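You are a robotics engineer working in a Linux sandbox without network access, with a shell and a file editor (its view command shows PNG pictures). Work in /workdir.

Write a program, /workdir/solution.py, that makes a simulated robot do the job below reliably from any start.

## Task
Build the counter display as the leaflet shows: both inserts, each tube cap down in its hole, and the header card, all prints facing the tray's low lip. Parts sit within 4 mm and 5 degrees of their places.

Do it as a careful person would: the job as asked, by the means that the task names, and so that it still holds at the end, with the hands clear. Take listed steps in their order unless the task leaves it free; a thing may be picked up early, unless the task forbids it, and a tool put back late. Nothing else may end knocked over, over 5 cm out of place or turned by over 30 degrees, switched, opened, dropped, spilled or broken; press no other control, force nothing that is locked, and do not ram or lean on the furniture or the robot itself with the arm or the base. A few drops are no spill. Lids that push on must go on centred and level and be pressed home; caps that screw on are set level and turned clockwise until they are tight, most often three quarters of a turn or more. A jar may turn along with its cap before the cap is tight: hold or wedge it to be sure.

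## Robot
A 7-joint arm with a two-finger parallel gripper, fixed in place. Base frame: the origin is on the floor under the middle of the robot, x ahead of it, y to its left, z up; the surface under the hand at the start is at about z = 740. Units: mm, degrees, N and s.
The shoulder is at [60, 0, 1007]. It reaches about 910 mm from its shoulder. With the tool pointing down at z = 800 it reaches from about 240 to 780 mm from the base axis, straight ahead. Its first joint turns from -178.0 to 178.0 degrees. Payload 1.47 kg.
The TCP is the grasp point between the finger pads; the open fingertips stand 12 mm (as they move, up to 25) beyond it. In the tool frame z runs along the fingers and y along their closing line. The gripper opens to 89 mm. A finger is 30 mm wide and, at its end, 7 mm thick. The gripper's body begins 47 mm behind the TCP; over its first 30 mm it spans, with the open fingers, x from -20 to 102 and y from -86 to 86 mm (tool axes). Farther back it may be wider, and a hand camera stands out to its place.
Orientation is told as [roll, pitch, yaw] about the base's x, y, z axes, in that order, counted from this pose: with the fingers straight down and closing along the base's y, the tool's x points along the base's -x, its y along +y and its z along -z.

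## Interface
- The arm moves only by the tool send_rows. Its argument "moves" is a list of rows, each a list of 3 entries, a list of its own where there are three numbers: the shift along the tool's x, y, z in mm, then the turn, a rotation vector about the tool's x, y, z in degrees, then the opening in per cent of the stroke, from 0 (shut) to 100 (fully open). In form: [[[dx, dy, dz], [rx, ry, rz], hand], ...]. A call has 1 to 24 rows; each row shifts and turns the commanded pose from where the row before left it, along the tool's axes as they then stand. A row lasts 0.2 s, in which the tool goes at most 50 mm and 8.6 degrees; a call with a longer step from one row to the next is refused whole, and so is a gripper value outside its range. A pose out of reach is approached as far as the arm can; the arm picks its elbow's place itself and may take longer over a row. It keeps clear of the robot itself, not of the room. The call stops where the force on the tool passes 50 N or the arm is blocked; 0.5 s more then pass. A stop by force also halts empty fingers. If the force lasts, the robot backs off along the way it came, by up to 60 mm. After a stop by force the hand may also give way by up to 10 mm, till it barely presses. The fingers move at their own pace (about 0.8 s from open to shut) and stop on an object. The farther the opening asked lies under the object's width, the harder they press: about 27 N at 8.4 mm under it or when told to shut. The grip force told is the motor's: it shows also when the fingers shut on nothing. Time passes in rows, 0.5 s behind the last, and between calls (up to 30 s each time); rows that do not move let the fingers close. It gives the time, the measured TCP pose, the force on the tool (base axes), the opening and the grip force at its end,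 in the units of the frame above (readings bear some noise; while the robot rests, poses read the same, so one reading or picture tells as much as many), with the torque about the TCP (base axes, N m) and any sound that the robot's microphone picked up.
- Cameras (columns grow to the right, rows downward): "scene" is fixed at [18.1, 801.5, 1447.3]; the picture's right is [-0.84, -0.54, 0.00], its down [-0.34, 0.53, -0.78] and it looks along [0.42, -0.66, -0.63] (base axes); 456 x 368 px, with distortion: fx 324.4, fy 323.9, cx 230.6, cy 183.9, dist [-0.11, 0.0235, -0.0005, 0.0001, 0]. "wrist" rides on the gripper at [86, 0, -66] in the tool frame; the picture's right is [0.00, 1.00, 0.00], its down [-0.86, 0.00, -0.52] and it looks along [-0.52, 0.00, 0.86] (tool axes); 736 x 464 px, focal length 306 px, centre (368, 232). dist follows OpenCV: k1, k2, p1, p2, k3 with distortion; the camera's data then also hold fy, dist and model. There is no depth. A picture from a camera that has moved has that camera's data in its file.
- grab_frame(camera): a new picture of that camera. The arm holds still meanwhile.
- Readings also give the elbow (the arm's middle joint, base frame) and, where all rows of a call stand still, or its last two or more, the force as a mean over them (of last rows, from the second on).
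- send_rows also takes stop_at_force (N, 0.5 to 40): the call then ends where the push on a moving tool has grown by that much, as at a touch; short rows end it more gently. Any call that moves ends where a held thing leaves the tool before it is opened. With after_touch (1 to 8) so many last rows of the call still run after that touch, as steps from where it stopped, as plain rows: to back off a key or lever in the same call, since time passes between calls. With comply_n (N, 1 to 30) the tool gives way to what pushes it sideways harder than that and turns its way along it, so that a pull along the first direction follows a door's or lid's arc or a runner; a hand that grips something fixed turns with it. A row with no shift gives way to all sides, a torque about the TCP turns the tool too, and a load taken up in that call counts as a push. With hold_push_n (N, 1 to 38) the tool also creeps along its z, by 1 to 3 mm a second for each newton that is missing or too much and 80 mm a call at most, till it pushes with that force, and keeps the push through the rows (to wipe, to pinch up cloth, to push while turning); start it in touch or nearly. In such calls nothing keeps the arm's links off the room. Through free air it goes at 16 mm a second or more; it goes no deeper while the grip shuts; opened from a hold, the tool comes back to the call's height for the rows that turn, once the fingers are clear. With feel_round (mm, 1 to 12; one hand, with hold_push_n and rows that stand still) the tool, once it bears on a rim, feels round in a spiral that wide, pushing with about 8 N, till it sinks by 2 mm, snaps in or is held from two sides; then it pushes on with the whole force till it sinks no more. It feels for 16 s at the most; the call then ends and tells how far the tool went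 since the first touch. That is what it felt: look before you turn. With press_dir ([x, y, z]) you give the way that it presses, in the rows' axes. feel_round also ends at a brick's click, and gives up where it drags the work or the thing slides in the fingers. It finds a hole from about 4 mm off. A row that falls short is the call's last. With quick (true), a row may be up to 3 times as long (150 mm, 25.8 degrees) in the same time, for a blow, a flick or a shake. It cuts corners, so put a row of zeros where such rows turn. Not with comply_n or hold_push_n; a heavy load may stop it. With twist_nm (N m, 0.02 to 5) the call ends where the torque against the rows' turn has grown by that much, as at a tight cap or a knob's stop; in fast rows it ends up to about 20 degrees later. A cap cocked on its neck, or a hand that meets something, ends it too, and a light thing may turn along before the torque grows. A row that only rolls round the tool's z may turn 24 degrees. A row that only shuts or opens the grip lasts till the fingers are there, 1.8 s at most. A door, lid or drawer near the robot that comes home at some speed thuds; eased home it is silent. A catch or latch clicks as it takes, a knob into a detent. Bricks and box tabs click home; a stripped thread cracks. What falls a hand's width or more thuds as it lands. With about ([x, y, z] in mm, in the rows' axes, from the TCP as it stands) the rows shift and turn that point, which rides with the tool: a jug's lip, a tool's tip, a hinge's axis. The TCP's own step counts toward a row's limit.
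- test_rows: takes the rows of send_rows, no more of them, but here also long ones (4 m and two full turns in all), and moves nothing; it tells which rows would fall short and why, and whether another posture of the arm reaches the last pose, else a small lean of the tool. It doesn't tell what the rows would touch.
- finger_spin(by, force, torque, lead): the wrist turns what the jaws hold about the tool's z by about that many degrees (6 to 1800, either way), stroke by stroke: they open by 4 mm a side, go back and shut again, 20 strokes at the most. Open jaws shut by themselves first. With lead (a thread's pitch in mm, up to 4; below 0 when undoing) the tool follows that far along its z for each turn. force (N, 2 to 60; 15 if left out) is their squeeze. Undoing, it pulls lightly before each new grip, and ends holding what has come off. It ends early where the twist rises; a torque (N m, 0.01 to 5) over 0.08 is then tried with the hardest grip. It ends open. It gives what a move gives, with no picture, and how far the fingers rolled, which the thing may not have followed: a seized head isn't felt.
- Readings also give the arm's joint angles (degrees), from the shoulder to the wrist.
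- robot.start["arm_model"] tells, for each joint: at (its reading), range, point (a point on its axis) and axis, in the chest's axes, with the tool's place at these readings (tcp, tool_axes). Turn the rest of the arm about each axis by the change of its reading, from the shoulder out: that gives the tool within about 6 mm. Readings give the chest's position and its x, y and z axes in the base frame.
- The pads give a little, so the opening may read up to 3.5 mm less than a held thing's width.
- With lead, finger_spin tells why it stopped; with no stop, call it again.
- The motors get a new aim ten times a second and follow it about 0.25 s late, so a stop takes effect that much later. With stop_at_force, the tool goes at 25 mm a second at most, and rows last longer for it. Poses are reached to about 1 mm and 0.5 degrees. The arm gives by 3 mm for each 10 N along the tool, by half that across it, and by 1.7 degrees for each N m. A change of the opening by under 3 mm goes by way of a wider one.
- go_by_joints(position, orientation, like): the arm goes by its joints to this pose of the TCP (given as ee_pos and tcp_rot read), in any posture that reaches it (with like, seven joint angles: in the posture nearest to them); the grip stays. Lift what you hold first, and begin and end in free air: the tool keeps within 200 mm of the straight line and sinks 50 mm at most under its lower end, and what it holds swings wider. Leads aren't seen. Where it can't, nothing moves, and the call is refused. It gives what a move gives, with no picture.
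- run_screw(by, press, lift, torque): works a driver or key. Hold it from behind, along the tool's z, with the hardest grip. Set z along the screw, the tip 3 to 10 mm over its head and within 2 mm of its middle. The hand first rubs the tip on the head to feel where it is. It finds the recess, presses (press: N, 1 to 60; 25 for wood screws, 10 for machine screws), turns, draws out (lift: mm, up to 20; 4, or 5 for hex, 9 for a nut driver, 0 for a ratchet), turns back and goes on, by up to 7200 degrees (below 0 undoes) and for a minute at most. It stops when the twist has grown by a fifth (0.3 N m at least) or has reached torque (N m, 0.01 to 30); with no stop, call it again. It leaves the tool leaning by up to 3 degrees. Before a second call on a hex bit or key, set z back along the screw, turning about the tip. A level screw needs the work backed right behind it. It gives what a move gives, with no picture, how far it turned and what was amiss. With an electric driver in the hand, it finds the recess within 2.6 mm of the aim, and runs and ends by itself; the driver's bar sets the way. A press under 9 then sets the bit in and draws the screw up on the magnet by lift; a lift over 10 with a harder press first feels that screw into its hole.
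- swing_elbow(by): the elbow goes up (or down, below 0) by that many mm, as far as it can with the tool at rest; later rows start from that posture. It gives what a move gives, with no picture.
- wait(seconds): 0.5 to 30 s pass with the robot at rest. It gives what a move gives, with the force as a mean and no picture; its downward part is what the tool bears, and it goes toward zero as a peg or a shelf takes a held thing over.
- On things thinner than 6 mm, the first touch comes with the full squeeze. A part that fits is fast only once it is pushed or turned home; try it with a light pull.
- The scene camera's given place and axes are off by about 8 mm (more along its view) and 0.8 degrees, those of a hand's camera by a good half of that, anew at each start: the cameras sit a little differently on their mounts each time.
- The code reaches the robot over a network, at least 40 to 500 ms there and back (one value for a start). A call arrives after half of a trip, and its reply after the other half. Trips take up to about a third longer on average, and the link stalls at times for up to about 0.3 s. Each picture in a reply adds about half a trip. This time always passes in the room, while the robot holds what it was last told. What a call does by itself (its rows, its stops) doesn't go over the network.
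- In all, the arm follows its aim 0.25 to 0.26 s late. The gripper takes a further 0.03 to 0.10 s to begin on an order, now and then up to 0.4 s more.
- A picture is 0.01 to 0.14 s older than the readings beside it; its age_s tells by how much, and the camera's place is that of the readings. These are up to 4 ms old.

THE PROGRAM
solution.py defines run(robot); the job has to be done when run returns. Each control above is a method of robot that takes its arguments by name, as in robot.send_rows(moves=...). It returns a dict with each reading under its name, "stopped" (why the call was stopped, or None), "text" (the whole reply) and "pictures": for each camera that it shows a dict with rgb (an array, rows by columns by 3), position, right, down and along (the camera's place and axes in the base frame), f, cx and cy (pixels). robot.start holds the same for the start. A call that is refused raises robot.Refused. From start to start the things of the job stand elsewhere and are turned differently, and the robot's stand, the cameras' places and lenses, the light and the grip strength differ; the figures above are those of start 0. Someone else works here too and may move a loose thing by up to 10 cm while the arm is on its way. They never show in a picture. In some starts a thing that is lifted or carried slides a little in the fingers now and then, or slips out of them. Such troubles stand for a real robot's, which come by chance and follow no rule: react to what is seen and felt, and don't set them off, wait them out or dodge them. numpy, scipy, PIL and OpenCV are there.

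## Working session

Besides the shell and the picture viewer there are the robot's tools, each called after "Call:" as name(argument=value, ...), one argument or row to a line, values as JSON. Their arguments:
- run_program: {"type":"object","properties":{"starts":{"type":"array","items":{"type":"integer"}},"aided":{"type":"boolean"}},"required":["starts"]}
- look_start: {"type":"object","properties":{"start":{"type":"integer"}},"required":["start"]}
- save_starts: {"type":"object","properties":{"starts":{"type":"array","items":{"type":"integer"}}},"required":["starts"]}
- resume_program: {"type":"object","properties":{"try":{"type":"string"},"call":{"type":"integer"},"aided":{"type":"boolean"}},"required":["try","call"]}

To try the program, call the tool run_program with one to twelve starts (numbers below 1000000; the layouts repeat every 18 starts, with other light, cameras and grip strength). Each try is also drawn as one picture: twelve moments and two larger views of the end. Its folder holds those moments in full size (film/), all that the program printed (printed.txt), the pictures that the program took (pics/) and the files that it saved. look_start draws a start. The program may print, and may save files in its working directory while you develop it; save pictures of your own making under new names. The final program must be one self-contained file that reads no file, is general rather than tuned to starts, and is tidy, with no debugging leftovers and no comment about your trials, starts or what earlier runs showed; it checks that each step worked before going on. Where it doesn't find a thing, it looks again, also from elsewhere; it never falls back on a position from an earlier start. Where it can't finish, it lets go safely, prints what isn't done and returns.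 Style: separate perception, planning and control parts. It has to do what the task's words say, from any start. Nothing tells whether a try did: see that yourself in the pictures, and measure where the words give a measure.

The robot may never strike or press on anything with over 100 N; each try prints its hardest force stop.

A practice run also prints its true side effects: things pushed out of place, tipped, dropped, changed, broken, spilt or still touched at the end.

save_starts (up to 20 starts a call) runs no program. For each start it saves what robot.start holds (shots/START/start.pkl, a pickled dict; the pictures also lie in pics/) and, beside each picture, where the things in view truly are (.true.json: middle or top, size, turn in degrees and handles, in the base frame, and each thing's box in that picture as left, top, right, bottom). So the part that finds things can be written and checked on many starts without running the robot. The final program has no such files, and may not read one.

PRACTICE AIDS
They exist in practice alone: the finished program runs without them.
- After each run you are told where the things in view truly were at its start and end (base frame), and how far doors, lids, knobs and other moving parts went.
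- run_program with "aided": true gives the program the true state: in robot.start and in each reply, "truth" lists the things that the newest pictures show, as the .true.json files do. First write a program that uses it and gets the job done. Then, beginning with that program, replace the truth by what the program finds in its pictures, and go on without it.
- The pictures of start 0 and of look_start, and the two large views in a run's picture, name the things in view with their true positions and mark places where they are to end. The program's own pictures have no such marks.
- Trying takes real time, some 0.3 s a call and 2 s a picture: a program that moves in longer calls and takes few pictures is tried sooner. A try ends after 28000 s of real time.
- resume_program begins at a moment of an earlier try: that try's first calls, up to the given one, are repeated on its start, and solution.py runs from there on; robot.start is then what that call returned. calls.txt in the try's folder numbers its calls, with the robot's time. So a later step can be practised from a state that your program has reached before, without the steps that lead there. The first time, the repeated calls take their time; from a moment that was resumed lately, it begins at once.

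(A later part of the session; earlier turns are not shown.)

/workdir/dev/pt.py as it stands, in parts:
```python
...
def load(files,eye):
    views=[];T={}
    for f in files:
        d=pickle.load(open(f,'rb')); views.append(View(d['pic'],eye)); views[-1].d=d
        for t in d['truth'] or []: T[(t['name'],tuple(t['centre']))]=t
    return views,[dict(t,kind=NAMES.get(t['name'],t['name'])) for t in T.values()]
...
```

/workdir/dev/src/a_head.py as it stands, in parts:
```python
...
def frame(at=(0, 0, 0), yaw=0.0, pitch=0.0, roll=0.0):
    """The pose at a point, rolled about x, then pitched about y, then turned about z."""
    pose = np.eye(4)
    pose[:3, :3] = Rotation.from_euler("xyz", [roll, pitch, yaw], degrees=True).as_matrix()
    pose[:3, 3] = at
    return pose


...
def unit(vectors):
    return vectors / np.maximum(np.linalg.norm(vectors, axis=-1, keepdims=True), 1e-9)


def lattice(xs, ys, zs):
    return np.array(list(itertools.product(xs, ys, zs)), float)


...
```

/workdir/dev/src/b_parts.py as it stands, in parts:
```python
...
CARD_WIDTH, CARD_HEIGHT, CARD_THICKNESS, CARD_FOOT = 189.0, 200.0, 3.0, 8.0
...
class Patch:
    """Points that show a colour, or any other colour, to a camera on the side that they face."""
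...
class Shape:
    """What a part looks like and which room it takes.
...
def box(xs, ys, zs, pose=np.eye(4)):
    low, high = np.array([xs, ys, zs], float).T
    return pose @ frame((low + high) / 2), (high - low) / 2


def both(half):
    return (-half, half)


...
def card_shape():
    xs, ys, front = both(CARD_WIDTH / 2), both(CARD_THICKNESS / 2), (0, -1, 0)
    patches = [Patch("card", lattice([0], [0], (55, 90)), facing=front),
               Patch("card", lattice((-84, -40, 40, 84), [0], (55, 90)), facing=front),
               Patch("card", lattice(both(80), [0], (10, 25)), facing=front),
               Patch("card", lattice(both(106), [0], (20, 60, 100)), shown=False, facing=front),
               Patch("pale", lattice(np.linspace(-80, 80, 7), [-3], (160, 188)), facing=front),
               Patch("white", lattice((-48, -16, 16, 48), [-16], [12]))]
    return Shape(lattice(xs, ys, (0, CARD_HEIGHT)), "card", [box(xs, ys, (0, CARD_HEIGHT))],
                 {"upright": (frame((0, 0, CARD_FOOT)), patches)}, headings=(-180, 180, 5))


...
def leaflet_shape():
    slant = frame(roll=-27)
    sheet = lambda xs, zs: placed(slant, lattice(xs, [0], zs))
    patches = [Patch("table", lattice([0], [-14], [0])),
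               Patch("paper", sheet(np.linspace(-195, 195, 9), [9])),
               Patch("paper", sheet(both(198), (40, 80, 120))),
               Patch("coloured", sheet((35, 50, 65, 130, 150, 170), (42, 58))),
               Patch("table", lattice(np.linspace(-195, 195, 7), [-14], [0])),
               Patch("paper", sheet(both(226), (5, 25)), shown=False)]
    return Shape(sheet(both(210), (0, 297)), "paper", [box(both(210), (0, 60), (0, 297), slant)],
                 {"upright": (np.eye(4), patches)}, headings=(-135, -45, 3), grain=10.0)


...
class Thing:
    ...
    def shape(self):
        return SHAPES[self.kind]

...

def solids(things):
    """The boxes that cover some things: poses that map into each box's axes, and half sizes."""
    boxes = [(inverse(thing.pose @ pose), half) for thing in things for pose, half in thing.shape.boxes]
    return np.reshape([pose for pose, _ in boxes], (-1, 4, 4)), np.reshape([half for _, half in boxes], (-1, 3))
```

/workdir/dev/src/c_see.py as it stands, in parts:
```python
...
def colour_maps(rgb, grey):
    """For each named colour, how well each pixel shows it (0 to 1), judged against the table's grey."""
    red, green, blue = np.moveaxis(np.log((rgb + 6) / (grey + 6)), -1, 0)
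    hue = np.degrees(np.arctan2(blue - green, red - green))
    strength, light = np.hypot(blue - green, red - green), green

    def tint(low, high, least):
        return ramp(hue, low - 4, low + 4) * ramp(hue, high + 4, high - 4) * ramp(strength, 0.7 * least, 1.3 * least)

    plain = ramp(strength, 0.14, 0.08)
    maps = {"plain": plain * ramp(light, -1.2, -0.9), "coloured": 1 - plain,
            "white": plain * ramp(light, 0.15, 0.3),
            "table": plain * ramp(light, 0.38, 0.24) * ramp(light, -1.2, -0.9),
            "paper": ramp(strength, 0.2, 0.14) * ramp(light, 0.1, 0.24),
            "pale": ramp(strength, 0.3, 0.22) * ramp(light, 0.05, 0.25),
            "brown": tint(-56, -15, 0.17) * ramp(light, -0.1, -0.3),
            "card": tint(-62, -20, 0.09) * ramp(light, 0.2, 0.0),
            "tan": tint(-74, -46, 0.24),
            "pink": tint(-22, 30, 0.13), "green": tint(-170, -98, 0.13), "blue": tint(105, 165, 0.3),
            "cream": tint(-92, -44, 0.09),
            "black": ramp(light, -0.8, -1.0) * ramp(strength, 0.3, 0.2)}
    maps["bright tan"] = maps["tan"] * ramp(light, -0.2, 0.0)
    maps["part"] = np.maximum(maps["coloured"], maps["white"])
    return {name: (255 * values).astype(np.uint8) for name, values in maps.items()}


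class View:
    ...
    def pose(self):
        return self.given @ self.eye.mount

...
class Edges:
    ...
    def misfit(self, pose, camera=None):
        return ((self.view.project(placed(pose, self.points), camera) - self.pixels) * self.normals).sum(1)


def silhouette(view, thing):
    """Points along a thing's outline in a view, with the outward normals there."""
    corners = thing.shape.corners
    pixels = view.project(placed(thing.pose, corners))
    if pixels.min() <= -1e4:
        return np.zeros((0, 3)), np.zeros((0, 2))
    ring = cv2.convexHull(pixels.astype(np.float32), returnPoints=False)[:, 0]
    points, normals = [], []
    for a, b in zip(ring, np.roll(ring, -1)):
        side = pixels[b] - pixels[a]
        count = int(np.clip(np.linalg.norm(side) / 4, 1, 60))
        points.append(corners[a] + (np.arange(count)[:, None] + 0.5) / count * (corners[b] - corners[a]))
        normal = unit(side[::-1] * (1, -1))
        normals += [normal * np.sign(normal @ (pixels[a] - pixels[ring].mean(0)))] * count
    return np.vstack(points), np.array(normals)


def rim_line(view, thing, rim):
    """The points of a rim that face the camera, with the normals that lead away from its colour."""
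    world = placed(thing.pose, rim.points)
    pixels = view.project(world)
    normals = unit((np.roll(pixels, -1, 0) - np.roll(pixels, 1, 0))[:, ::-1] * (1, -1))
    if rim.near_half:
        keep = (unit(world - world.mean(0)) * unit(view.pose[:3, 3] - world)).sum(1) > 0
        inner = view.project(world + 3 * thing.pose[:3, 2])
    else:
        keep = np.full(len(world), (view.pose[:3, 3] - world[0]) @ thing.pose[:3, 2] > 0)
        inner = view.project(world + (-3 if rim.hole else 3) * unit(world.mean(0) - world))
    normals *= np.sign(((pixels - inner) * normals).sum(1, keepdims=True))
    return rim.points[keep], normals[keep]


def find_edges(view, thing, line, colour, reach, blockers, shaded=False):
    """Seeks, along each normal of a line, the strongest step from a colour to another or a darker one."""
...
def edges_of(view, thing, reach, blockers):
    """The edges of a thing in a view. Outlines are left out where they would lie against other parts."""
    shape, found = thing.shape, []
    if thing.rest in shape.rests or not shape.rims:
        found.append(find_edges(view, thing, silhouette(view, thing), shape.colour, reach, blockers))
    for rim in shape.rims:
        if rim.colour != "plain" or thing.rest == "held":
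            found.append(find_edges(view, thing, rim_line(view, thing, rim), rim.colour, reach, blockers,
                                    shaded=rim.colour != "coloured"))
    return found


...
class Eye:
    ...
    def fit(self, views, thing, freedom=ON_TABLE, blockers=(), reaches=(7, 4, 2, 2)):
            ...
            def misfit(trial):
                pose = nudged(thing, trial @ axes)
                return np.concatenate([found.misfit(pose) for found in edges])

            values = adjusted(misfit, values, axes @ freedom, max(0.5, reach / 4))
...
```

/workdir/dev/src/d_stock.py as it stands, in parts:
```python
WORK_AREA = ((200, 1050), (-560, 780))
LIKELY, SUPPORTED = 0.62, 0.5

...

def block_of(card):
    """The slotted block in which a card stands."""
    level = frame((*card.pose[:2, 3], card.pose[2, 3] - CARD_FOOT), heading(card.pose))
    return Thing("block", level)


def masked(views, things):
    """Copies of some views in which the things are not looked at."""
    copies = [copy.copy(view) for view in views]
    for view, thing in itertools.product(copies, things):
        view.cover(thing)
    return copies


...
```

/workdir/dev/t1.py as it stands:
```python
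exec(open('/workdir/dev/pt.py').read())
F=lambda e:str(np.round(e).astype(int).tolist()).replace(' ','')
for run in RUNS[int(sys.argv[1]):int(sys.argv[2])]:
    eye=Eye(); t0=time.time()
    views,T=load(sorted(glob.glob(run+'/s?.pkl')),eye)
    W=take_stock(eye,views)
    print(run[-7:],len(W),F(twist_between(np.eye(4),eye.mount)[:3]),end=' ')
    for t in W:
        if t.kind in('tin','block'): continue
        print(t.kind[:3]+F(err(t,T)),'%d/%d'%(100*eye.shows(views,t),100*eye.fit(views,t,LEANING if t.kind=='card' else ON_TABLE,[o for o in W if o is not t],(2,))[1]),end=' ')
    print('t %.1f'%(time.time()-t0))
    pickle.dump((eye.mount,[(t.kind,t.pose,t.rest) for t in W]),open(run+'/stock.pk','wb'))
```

View /workdir/view/a.png

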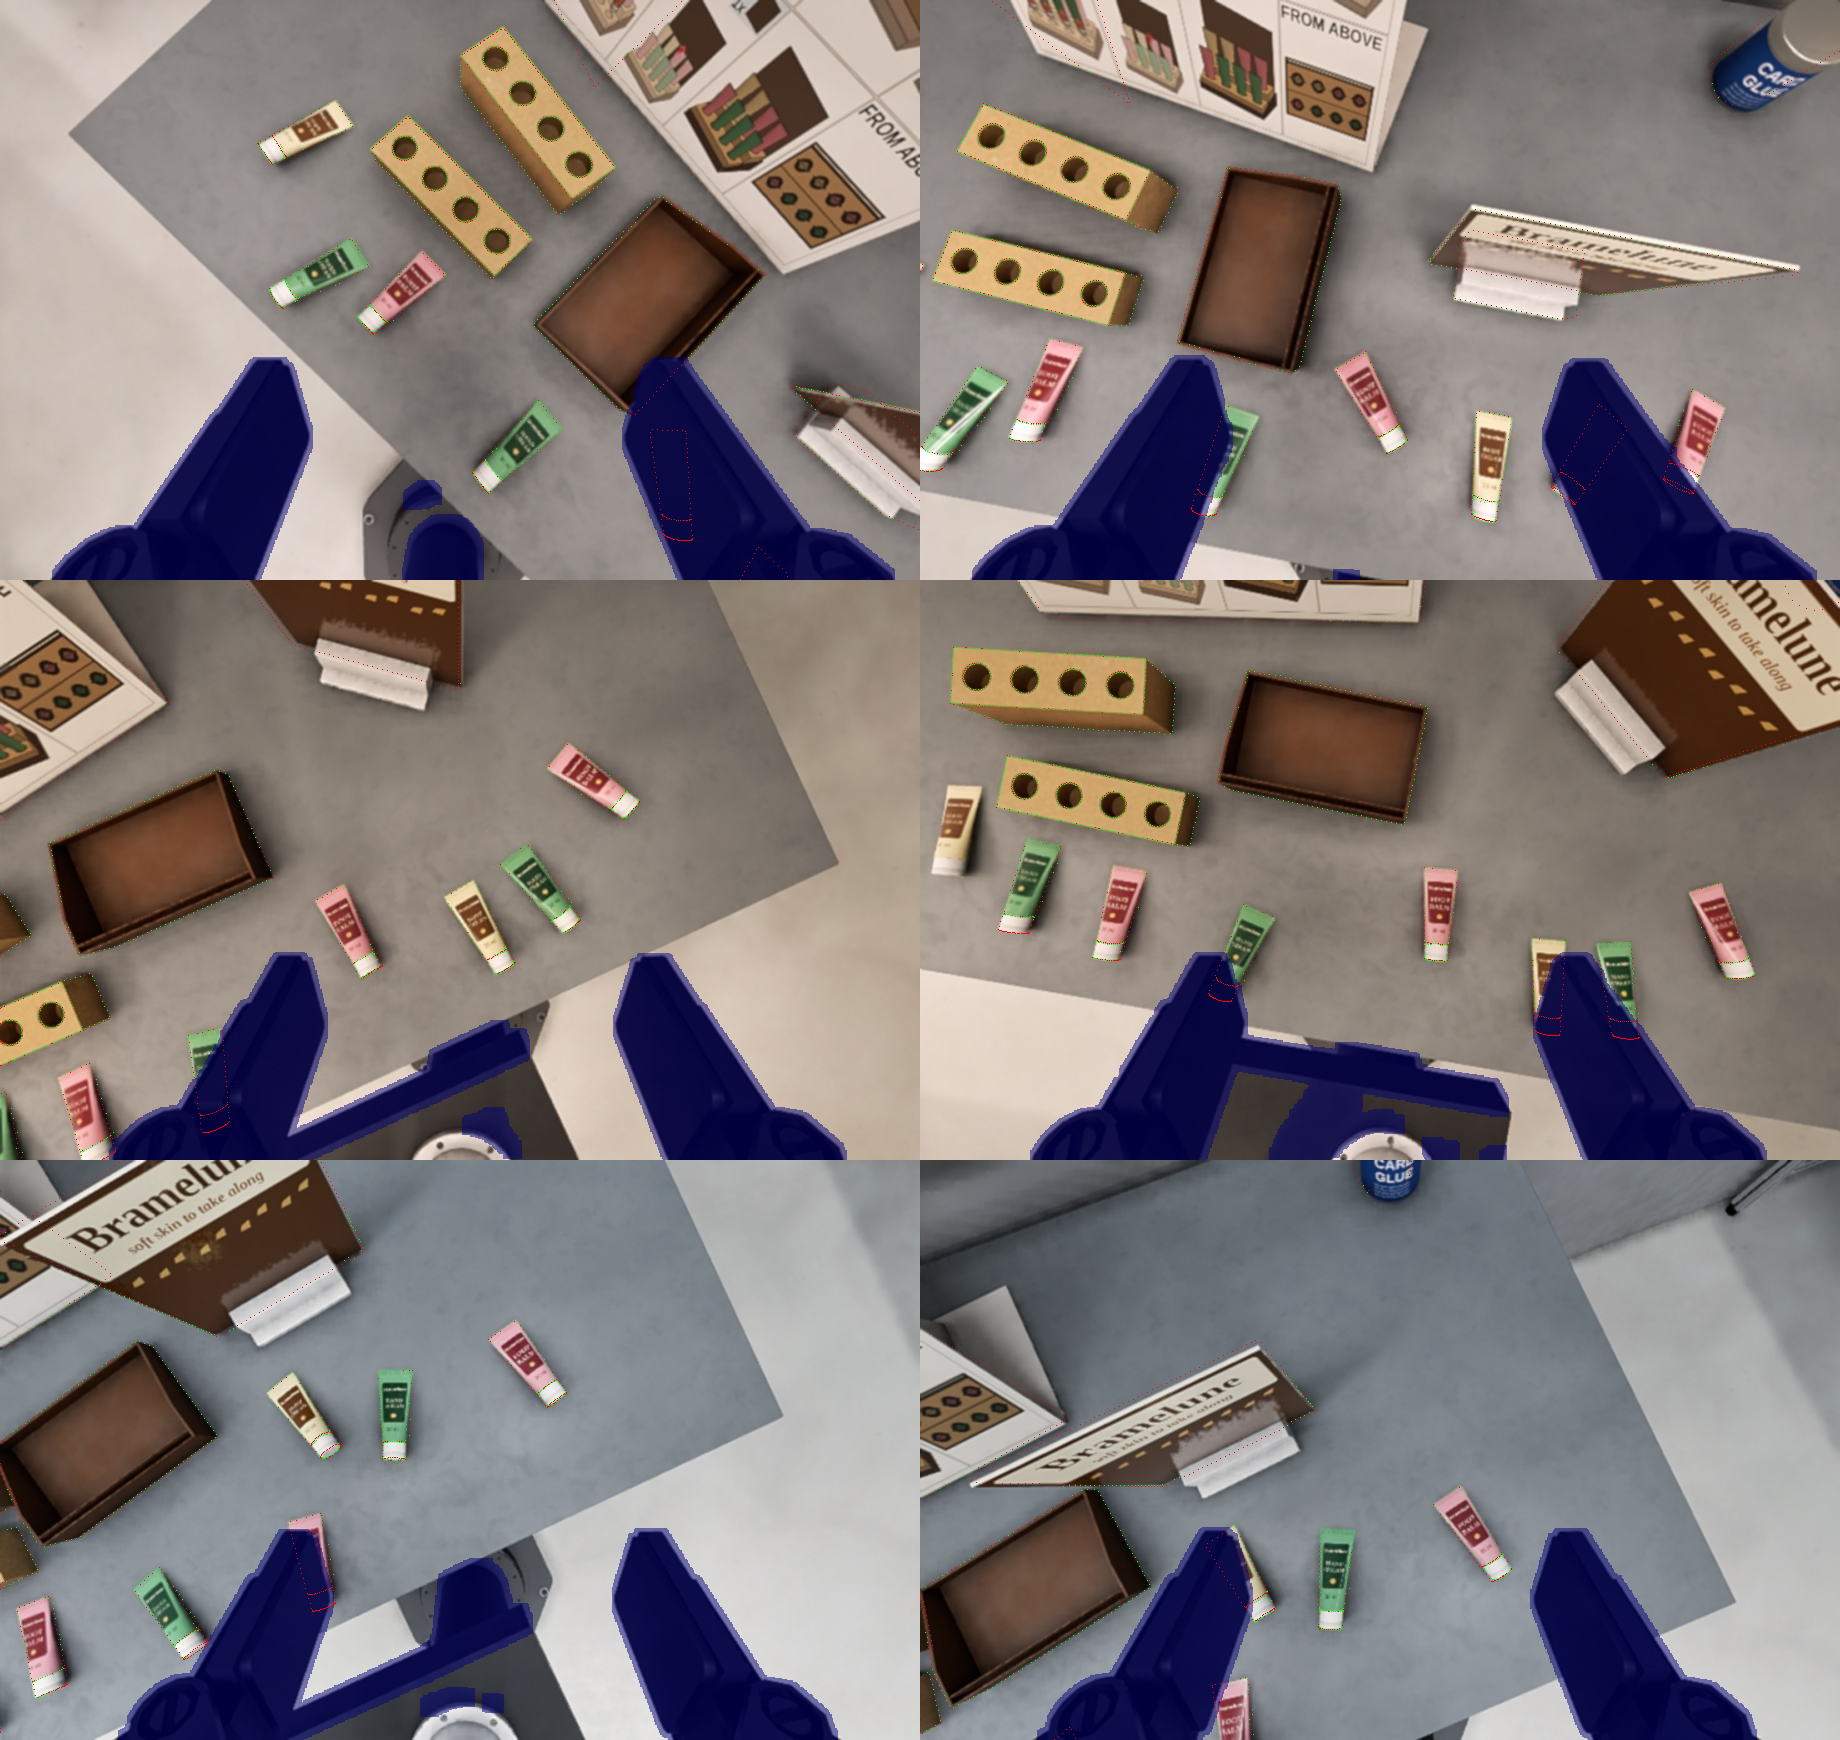

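```bash
cd /workdir; python3 - <<'E'
s=open('dev/src/c_see.py').read()
a=s.index('    ring = cv2.convexHull(pixels.astype'); b=s.index('def rim_line')
s=s[:a]+'''    first = cv2.convexHull(pixels.astype(np.float32), returnPoints=False)[:, 0]
    second = np.roll(first, -1)
    sides = pixels[second] - pixels[first]
    normals = unit(sides[:, ::-1] * (1, -1))
    normals *= np.sign((normals * (pixels[first] - pixels[first].mean(0))).sum(1, keepdims=True))
    ends = np.r_[0, np.cumsum(np.minimum(np.linalg.norm(sides, axis=1), 300))]
    side, share = np.divmod(np.interp(np.arange(1, ends[-1], 3), ends, np.arange(len(ends))), 1)
    side = side.astype(int)
    return corners[first[side]] + share[:, None] * (corners[second[side]] - corners[first[side]]), normals[side]


'''+s[b:]
s=s.replace('''    maps["part"] = np.maximum(maps["coloured"], maps["white"])
''','''    maps["part"] = np.maximum(maps["coloured"], maps["white"])
    maps["print"] = np.maximum(maps["card"], maps["pale"])
''')
s=s.replace('''    if thing.rest in shape.rests or not shape.rims:
        found.append(find_edges(view, thing, silhouette(view, thing), shape.colour, reach, blockers))
''','''    if thing.kind == "card":
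        if unit(view.pose[:3, 3] - thing.middle) @ thing.pose[:3, 1] > -0.2:
            return []
        blockers = [*blockers, block_of(thing)] if thing.rest == "upright" else blockers
    if thing.rest in shape.rests or not shape.rims:
        found.append(find_edges(view, thing, silhouette(view, thing), shape.colour, reach, blockers))
''')
s=s.replace('''                return np.concatenate([found.misfit(pose) for found in edges])
''','''                return np.concatenate([[]] + [found.misfit(pose) for found in edges])
''')
open('dev/src/c_see.py','w').write(s)
s=open('dev/src/d_stock.py').read()
a=s.index('def block_of'); b=s.index('def masked')
blk=s[a:b]; s=s[:a]+s[b:]
s=s.replace('LIKELY, SUPPORTED = 0.62, 0.5','LIKELY, SUPPORTED = 0.62, 0.3')
open('dev/src/d_stock.py','w').write(s)
s=open('dev/src/b_parts.py').read()
s=s.replace('def solids(things):',blk+'def solids(things):')
s=s.replace('''    return Shape(lattice(xs, ys, (0, CARD_HEIGHT)), "card", [box(xs, ys, (0, CARD_HEIGHT))],
                 {"upright": (frame((0, 0, CARD_FOOT)), patches)}''','''    return Shape(lattice(xs, ys, (0, CARD_HEIGHT)), "print", [box(xs, ys, (0, CARD_HEIGHT))],
                 {"upright": (frame((0, 0, CARD_FOOT), roll=2), patches)}''')
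s=s.replace('''               Patch("paper", sheet(both(226), (5, 25)), shown=False)]''','''               *[Patch("table", sheet([x], (3, 12, 21, 30))) for x in both(226)]]''')
open('dev/src/b_parts.py','w').write(s)
E
python3 dev/t1.py 0 9 > /tmp/a & python3 dev/t1.py 9 18 >/tmp/b; wait; cat /tmp/a /tmp/b | cut -c1-175
python3 - <<'E'
import pickle
for s in range(0,18,3):
    d=pickle.load(open(f'/workdir/shots/{s}/start.pkl','rb'))
    print(s,{k:v for k,v in d.items() if k in('ee_pos','tcp_rot','chest position','chest axes')})
print(d.keys()); print(d['arm_model'])
E
```

```text
start19 14 [5,1,16] lea[916,245,0] 89/21 car[-2,-1,1] 95/78 tra[-3,1,0] 95/87 tal[-2,0,0] 94/91 low[-2,0,0] 94/98 cre[-3,0,0] 88/68 cre[-2,1,0] 92/64 pin[-2,1,0] 89/71 pin[-3,
start20 14 [-4,-5,-2] lea[918,178,0] 94/54 car[-1,-1,0] 85/87 tra[0,0,0] 91/76 tal[0,-1,0] 93/94 low[0,0,0] 94/97 cre[-1,1,0] 93/71 cre[0,-1,0] 90/57 pin[0,0,0] 87/77 pin[-1,0
start21 15 [4,-3,8] lea[936,296,0] 87/12 car[1,0,0] 95/77 tra[0,0,0] 89/86 tal[0,0,0] 93/98 low[0,0,0] 94/92 cre[0,0,1] 92/70 cre[-1,1,1] 88/70 pin[0,-1,1] 87/84 pin[0,0,0] 94
start22 15 [-2,-2,-2] lea[-1,-3,2] 90/36 car[0,0,0] 92/82 tra[-1,0,0] 92/78 tal[0,0,0] 94/96 low[0,0,0] 94/95 cre[-1,1,0] 92/74 cre[-1,1,0] 82/70 pin[-1,1,0] 92/76 pin[0,0,0] 
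start24 15 [2,1,6] lea[-1,-4,2] 93/43 car[-1,-1,0] 69/90 tra[-3,-1,0] 92/85 tal[-2,-2,0] 93/96 low[-2,-2,0] 94/96 cre[-2,0,-1] 86/77 cre[-2,-3,1] 89/59 pin[-2,-2,1] 91/77 pin[
start25 15 [-1,8,6] lea[1,-1,0] 93/58 car[0,-1,0] 95/92 tra[0,0,0] 95/82 tal[-1,-1,0] 94/95 low[-2,-1,0] 94/96 cre[-1,0,1] 91/74 cre[-1,-2,1] 89/55 pin[-1,0,-1] 92/74 pin[-1,0
start26 15 [-2,1,0] lea[939,306,0] 89/30 car[0,-2,0] 94/93 tra[0,-1,0] 92/90 tal[1,-1,-1] 94/99 low[0,-1,0] 94/97 cre[0,-2,0] 92/66 cre[1,-2,0] 89/62 pin[0,-2,1] 89/75 pin[0,-
start27 15 [-1,3,-5] lea[855,356,0] 91/44 car[0,0,0] 89/81 tra[-1,1,0] 93/76 tal[-2,0,0] 93/56 low[-2,0,0] 94/66 cre[-1,0,0] 90/71 cre[-3,2,-1] 88/60 pin[-1,1,1] 82/74 pin[-2,
start28 15 [-3,-2,-3] lea[962,209,0] 84/40 car[-1,1,0] 95/87 tra[-3,1,0] 91/50 tal[-2,1,0] 94/88 low[-1,0,0] 94/82 cre[-3,1,1] 94/73 cre[-2,0,-1] 90/58 pin[-2,1,0] 86/74 pin[-
start18 15 [-4,-2,0] lea[0,0,1] 95/39 car[-1,0,0] 93/91 tra[0,1,0] 93/74 tal[-1,0,0] 94/96 low[-1,0,0] 94/95 cre[0,1,1] 81/75 cre[-1,0,1] 85/45 pin[0,1,-1] 93/80 pin[-1,0,1] 9
start23 15 [0,-4,0] lea[1,1,1] 94/55 car[0,1,0] 86/90 tra[0,1,0] 90/76 tal[-1,1,0] 94/96 low[0,1,0] 94/95 cre[-1,1,0] 87/79 cre[0,0,1] 87/59 pin[-1,2,0] 90/78 pin[0,1,0] 89/74
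start29 14 [4,3,1] lea[916,249,0] 95/49 car[0,-2,0] 92/80 tra[0,-2,-1] 89/79 tal[1,-1,0] 93/98 low[0,-2,0] 94/96 cre[1,-2,0] 90/66 cre[0,-2,0] 92/65 pin[-1,-1,-1] 93/70 pin[1,
start30 14 [0,-3,4] lea[2,0,0] 89/71 car[1,-4,1] 91/83 tra[0,-2,0] 90/86 tal[0,-2,0] 93/96 low[0,-2,0] 94/97 cre[0,-2,0] 90/74 cre[0,-2,0] 88/74 pin[-1,-2,0] 90/76 pin[0,-2,0]
start31 15 [3,1,-1] lea[921,312,0] 88/56 car[1,1,0] 95/79 tra[0,0,0] 91/81 tal[0,-1,0] 94/96 low[1,-1,0] 94/92 cre[1,-1,1] 94/63 cre[0,0,0] 87/56 pin[0,0,0] 86/74 pin[0,0,0] 8
start32 15 [-3,1,8] lea[866,320,0] 88/24 car[2,0,0] 92/77 tra[1,1,0] 90/66 tal[2,1,0] 93/95 low[1,1,0] 94/96 cre[0,0,0] 93/72 cre[3,2,1] 90/63 pin[0,0,0] 85/74 pin[0,2,0] 86/7
start33 14 [1,1,6] lea[931,191,0] 94/61 car[0,-3,1] 95/76 tra[0,-1,-1] 93/64 tal[0,-2,0] 94/92 low[0,-2,0] 94/94 cre[-1,0,0] 91/67 cre[1,-1,0] 90/57 pin[0,-1,-1] 84/70 pin[-1,
start34 14 [1,1,3] lea[901,223,0] 94/60 car[-1,0,0] 95/90 tra[-2,0,0] 89/76 tal[-2,-1,0] 94/93 low[-2,-1,0] 94/93 cre[-1,1,0] 92/68 cre[-2,-1,0] 94/65 pin[-2,0,0] 84/79 pin[-3
start35 15 [4,-3,-4] lea[933,185,0] 94/50 car[1,-3,0] 89/93 tra[-1,-1,0] 95/76 tal[0,-2,0] 94/92 low[-1,-1,0] 94/95 cre[-1,-1,1] 93/71 cre[-1,-2,1] 93/63 pin[-1,0,1] 83/74 pin
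0 {'ee_pos': [391.0, -25.9, 1064.9], 'tcp_rot': [0.0, 0.0, 0.0], 'chest position': [0.1, 0.1, 1006.9], 'chest axes': [[1.0, 0.0004, 0.0], [-0.0004, 1.0, 0.0], [0.0, 0.0, 1.0]]}
3 {'ee_pos': [142.6, 409.6, 1036.0], 'tcp_rot': [0.0, 0.0, 0.0], 'chest position': [0.0, 0.0, 1007.0], 'chest axes': [[1.0, 0.0, 0.0], [0.0, 1.0, 0.0], [0.0, 0.0, 1.0]]}
6 {'ee_pos': [391.0, 25.9, 1078.1], 'tcp_rot': [0.0, 0.0, 0.0], 'chest position': [0.0, 0.1, 1007.0], 'chest axes': [[1.0, 0.0004, 0.0], [-0.0004, 1.0, 0.0], [0.0, 0.0, 1.0]]}
9 {'ee_pos': [164.8, 483.0, 1069.5], 'tcp_rot': [0.0, 0.0, 0.0], 'chest position': [0.2, -0.1, 1007.1], 'chest axes': [[1.0, 0.0004, 0.0], [-0.0004, 1.0, 0.0], [0.0, 0.0, 1.0]]}
12 {'ee_pos': [398.2, 229.7, 1092.3], 'tcp_rot': [0.0, 0.0, 0.0], 'chest position': [0.2, 0.3, 1007.0], 'chest axes': [[1.0, 0.0004, 0.0], [-0.0004, 1.0, 0.0], [0.0, 0.0, 1.0]]}
15 {'ee_pos': [484.2, -216.3, 1030.0], 'tcp_rot': [0.0, 0.0, 0.0], 'chest position': [0.0, 0.1, 1007.1], 'chest axes': [[1.0, 0.0004, 0.0], [-0.0004, 1.0, 0.0], [0.0, 0.0, 1.0]]}
dict_keys(['stopped', 'text', 'time_s', 'ee_pos', 'tcp_rot', 'wrist_force', 'torque', 'width', 'grip_force', 'joint angles', 'elbow', 'chest position', 'chest axes', 'pictures', 'arm_model'])
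{'at': [-24.81, -0.53, -2.27, 107.15, -0.02, 73.38, 152.9], 'range': [[-175.0, 175.0], [-116.0, 118.0], [-175.0, 175.0], [-3.0, 181.0], [-175.0, 175.0], [-95.0, 178.0], [-175.0, 175.0]], 'point': [[60.0, 0.0, 0.0], [60.0, 0.0, 0.0], [57.5, 1.1, 293.0], [104.3, -22.8, 293.5], [416.2, -182.2, 269.8], [416.2, -182.2, 269.8], [483.9, -216.8, 172.8]], 'axis': [[0.0, 0.0, 1.0], [0.4197, 0.9077, 0.0], [-0.0084, 0.0039, 1.0], [0.4552, 0.8904, 0.0004], [0.8533, -0.4361, -0.2859], [0.4551, 0.8904, 0.0001], [0.0001, 0.0, -1.0]], 'slides': [False, False, False, False, False, False, False], 'tcp': [483.9, -216.8, 23.0], 'tool_axes': [[-1.0, -0.0005, -0.0001], [-0.0005, 1.0, 0.0], [0.0001, 0.0, -1.0]]}
```

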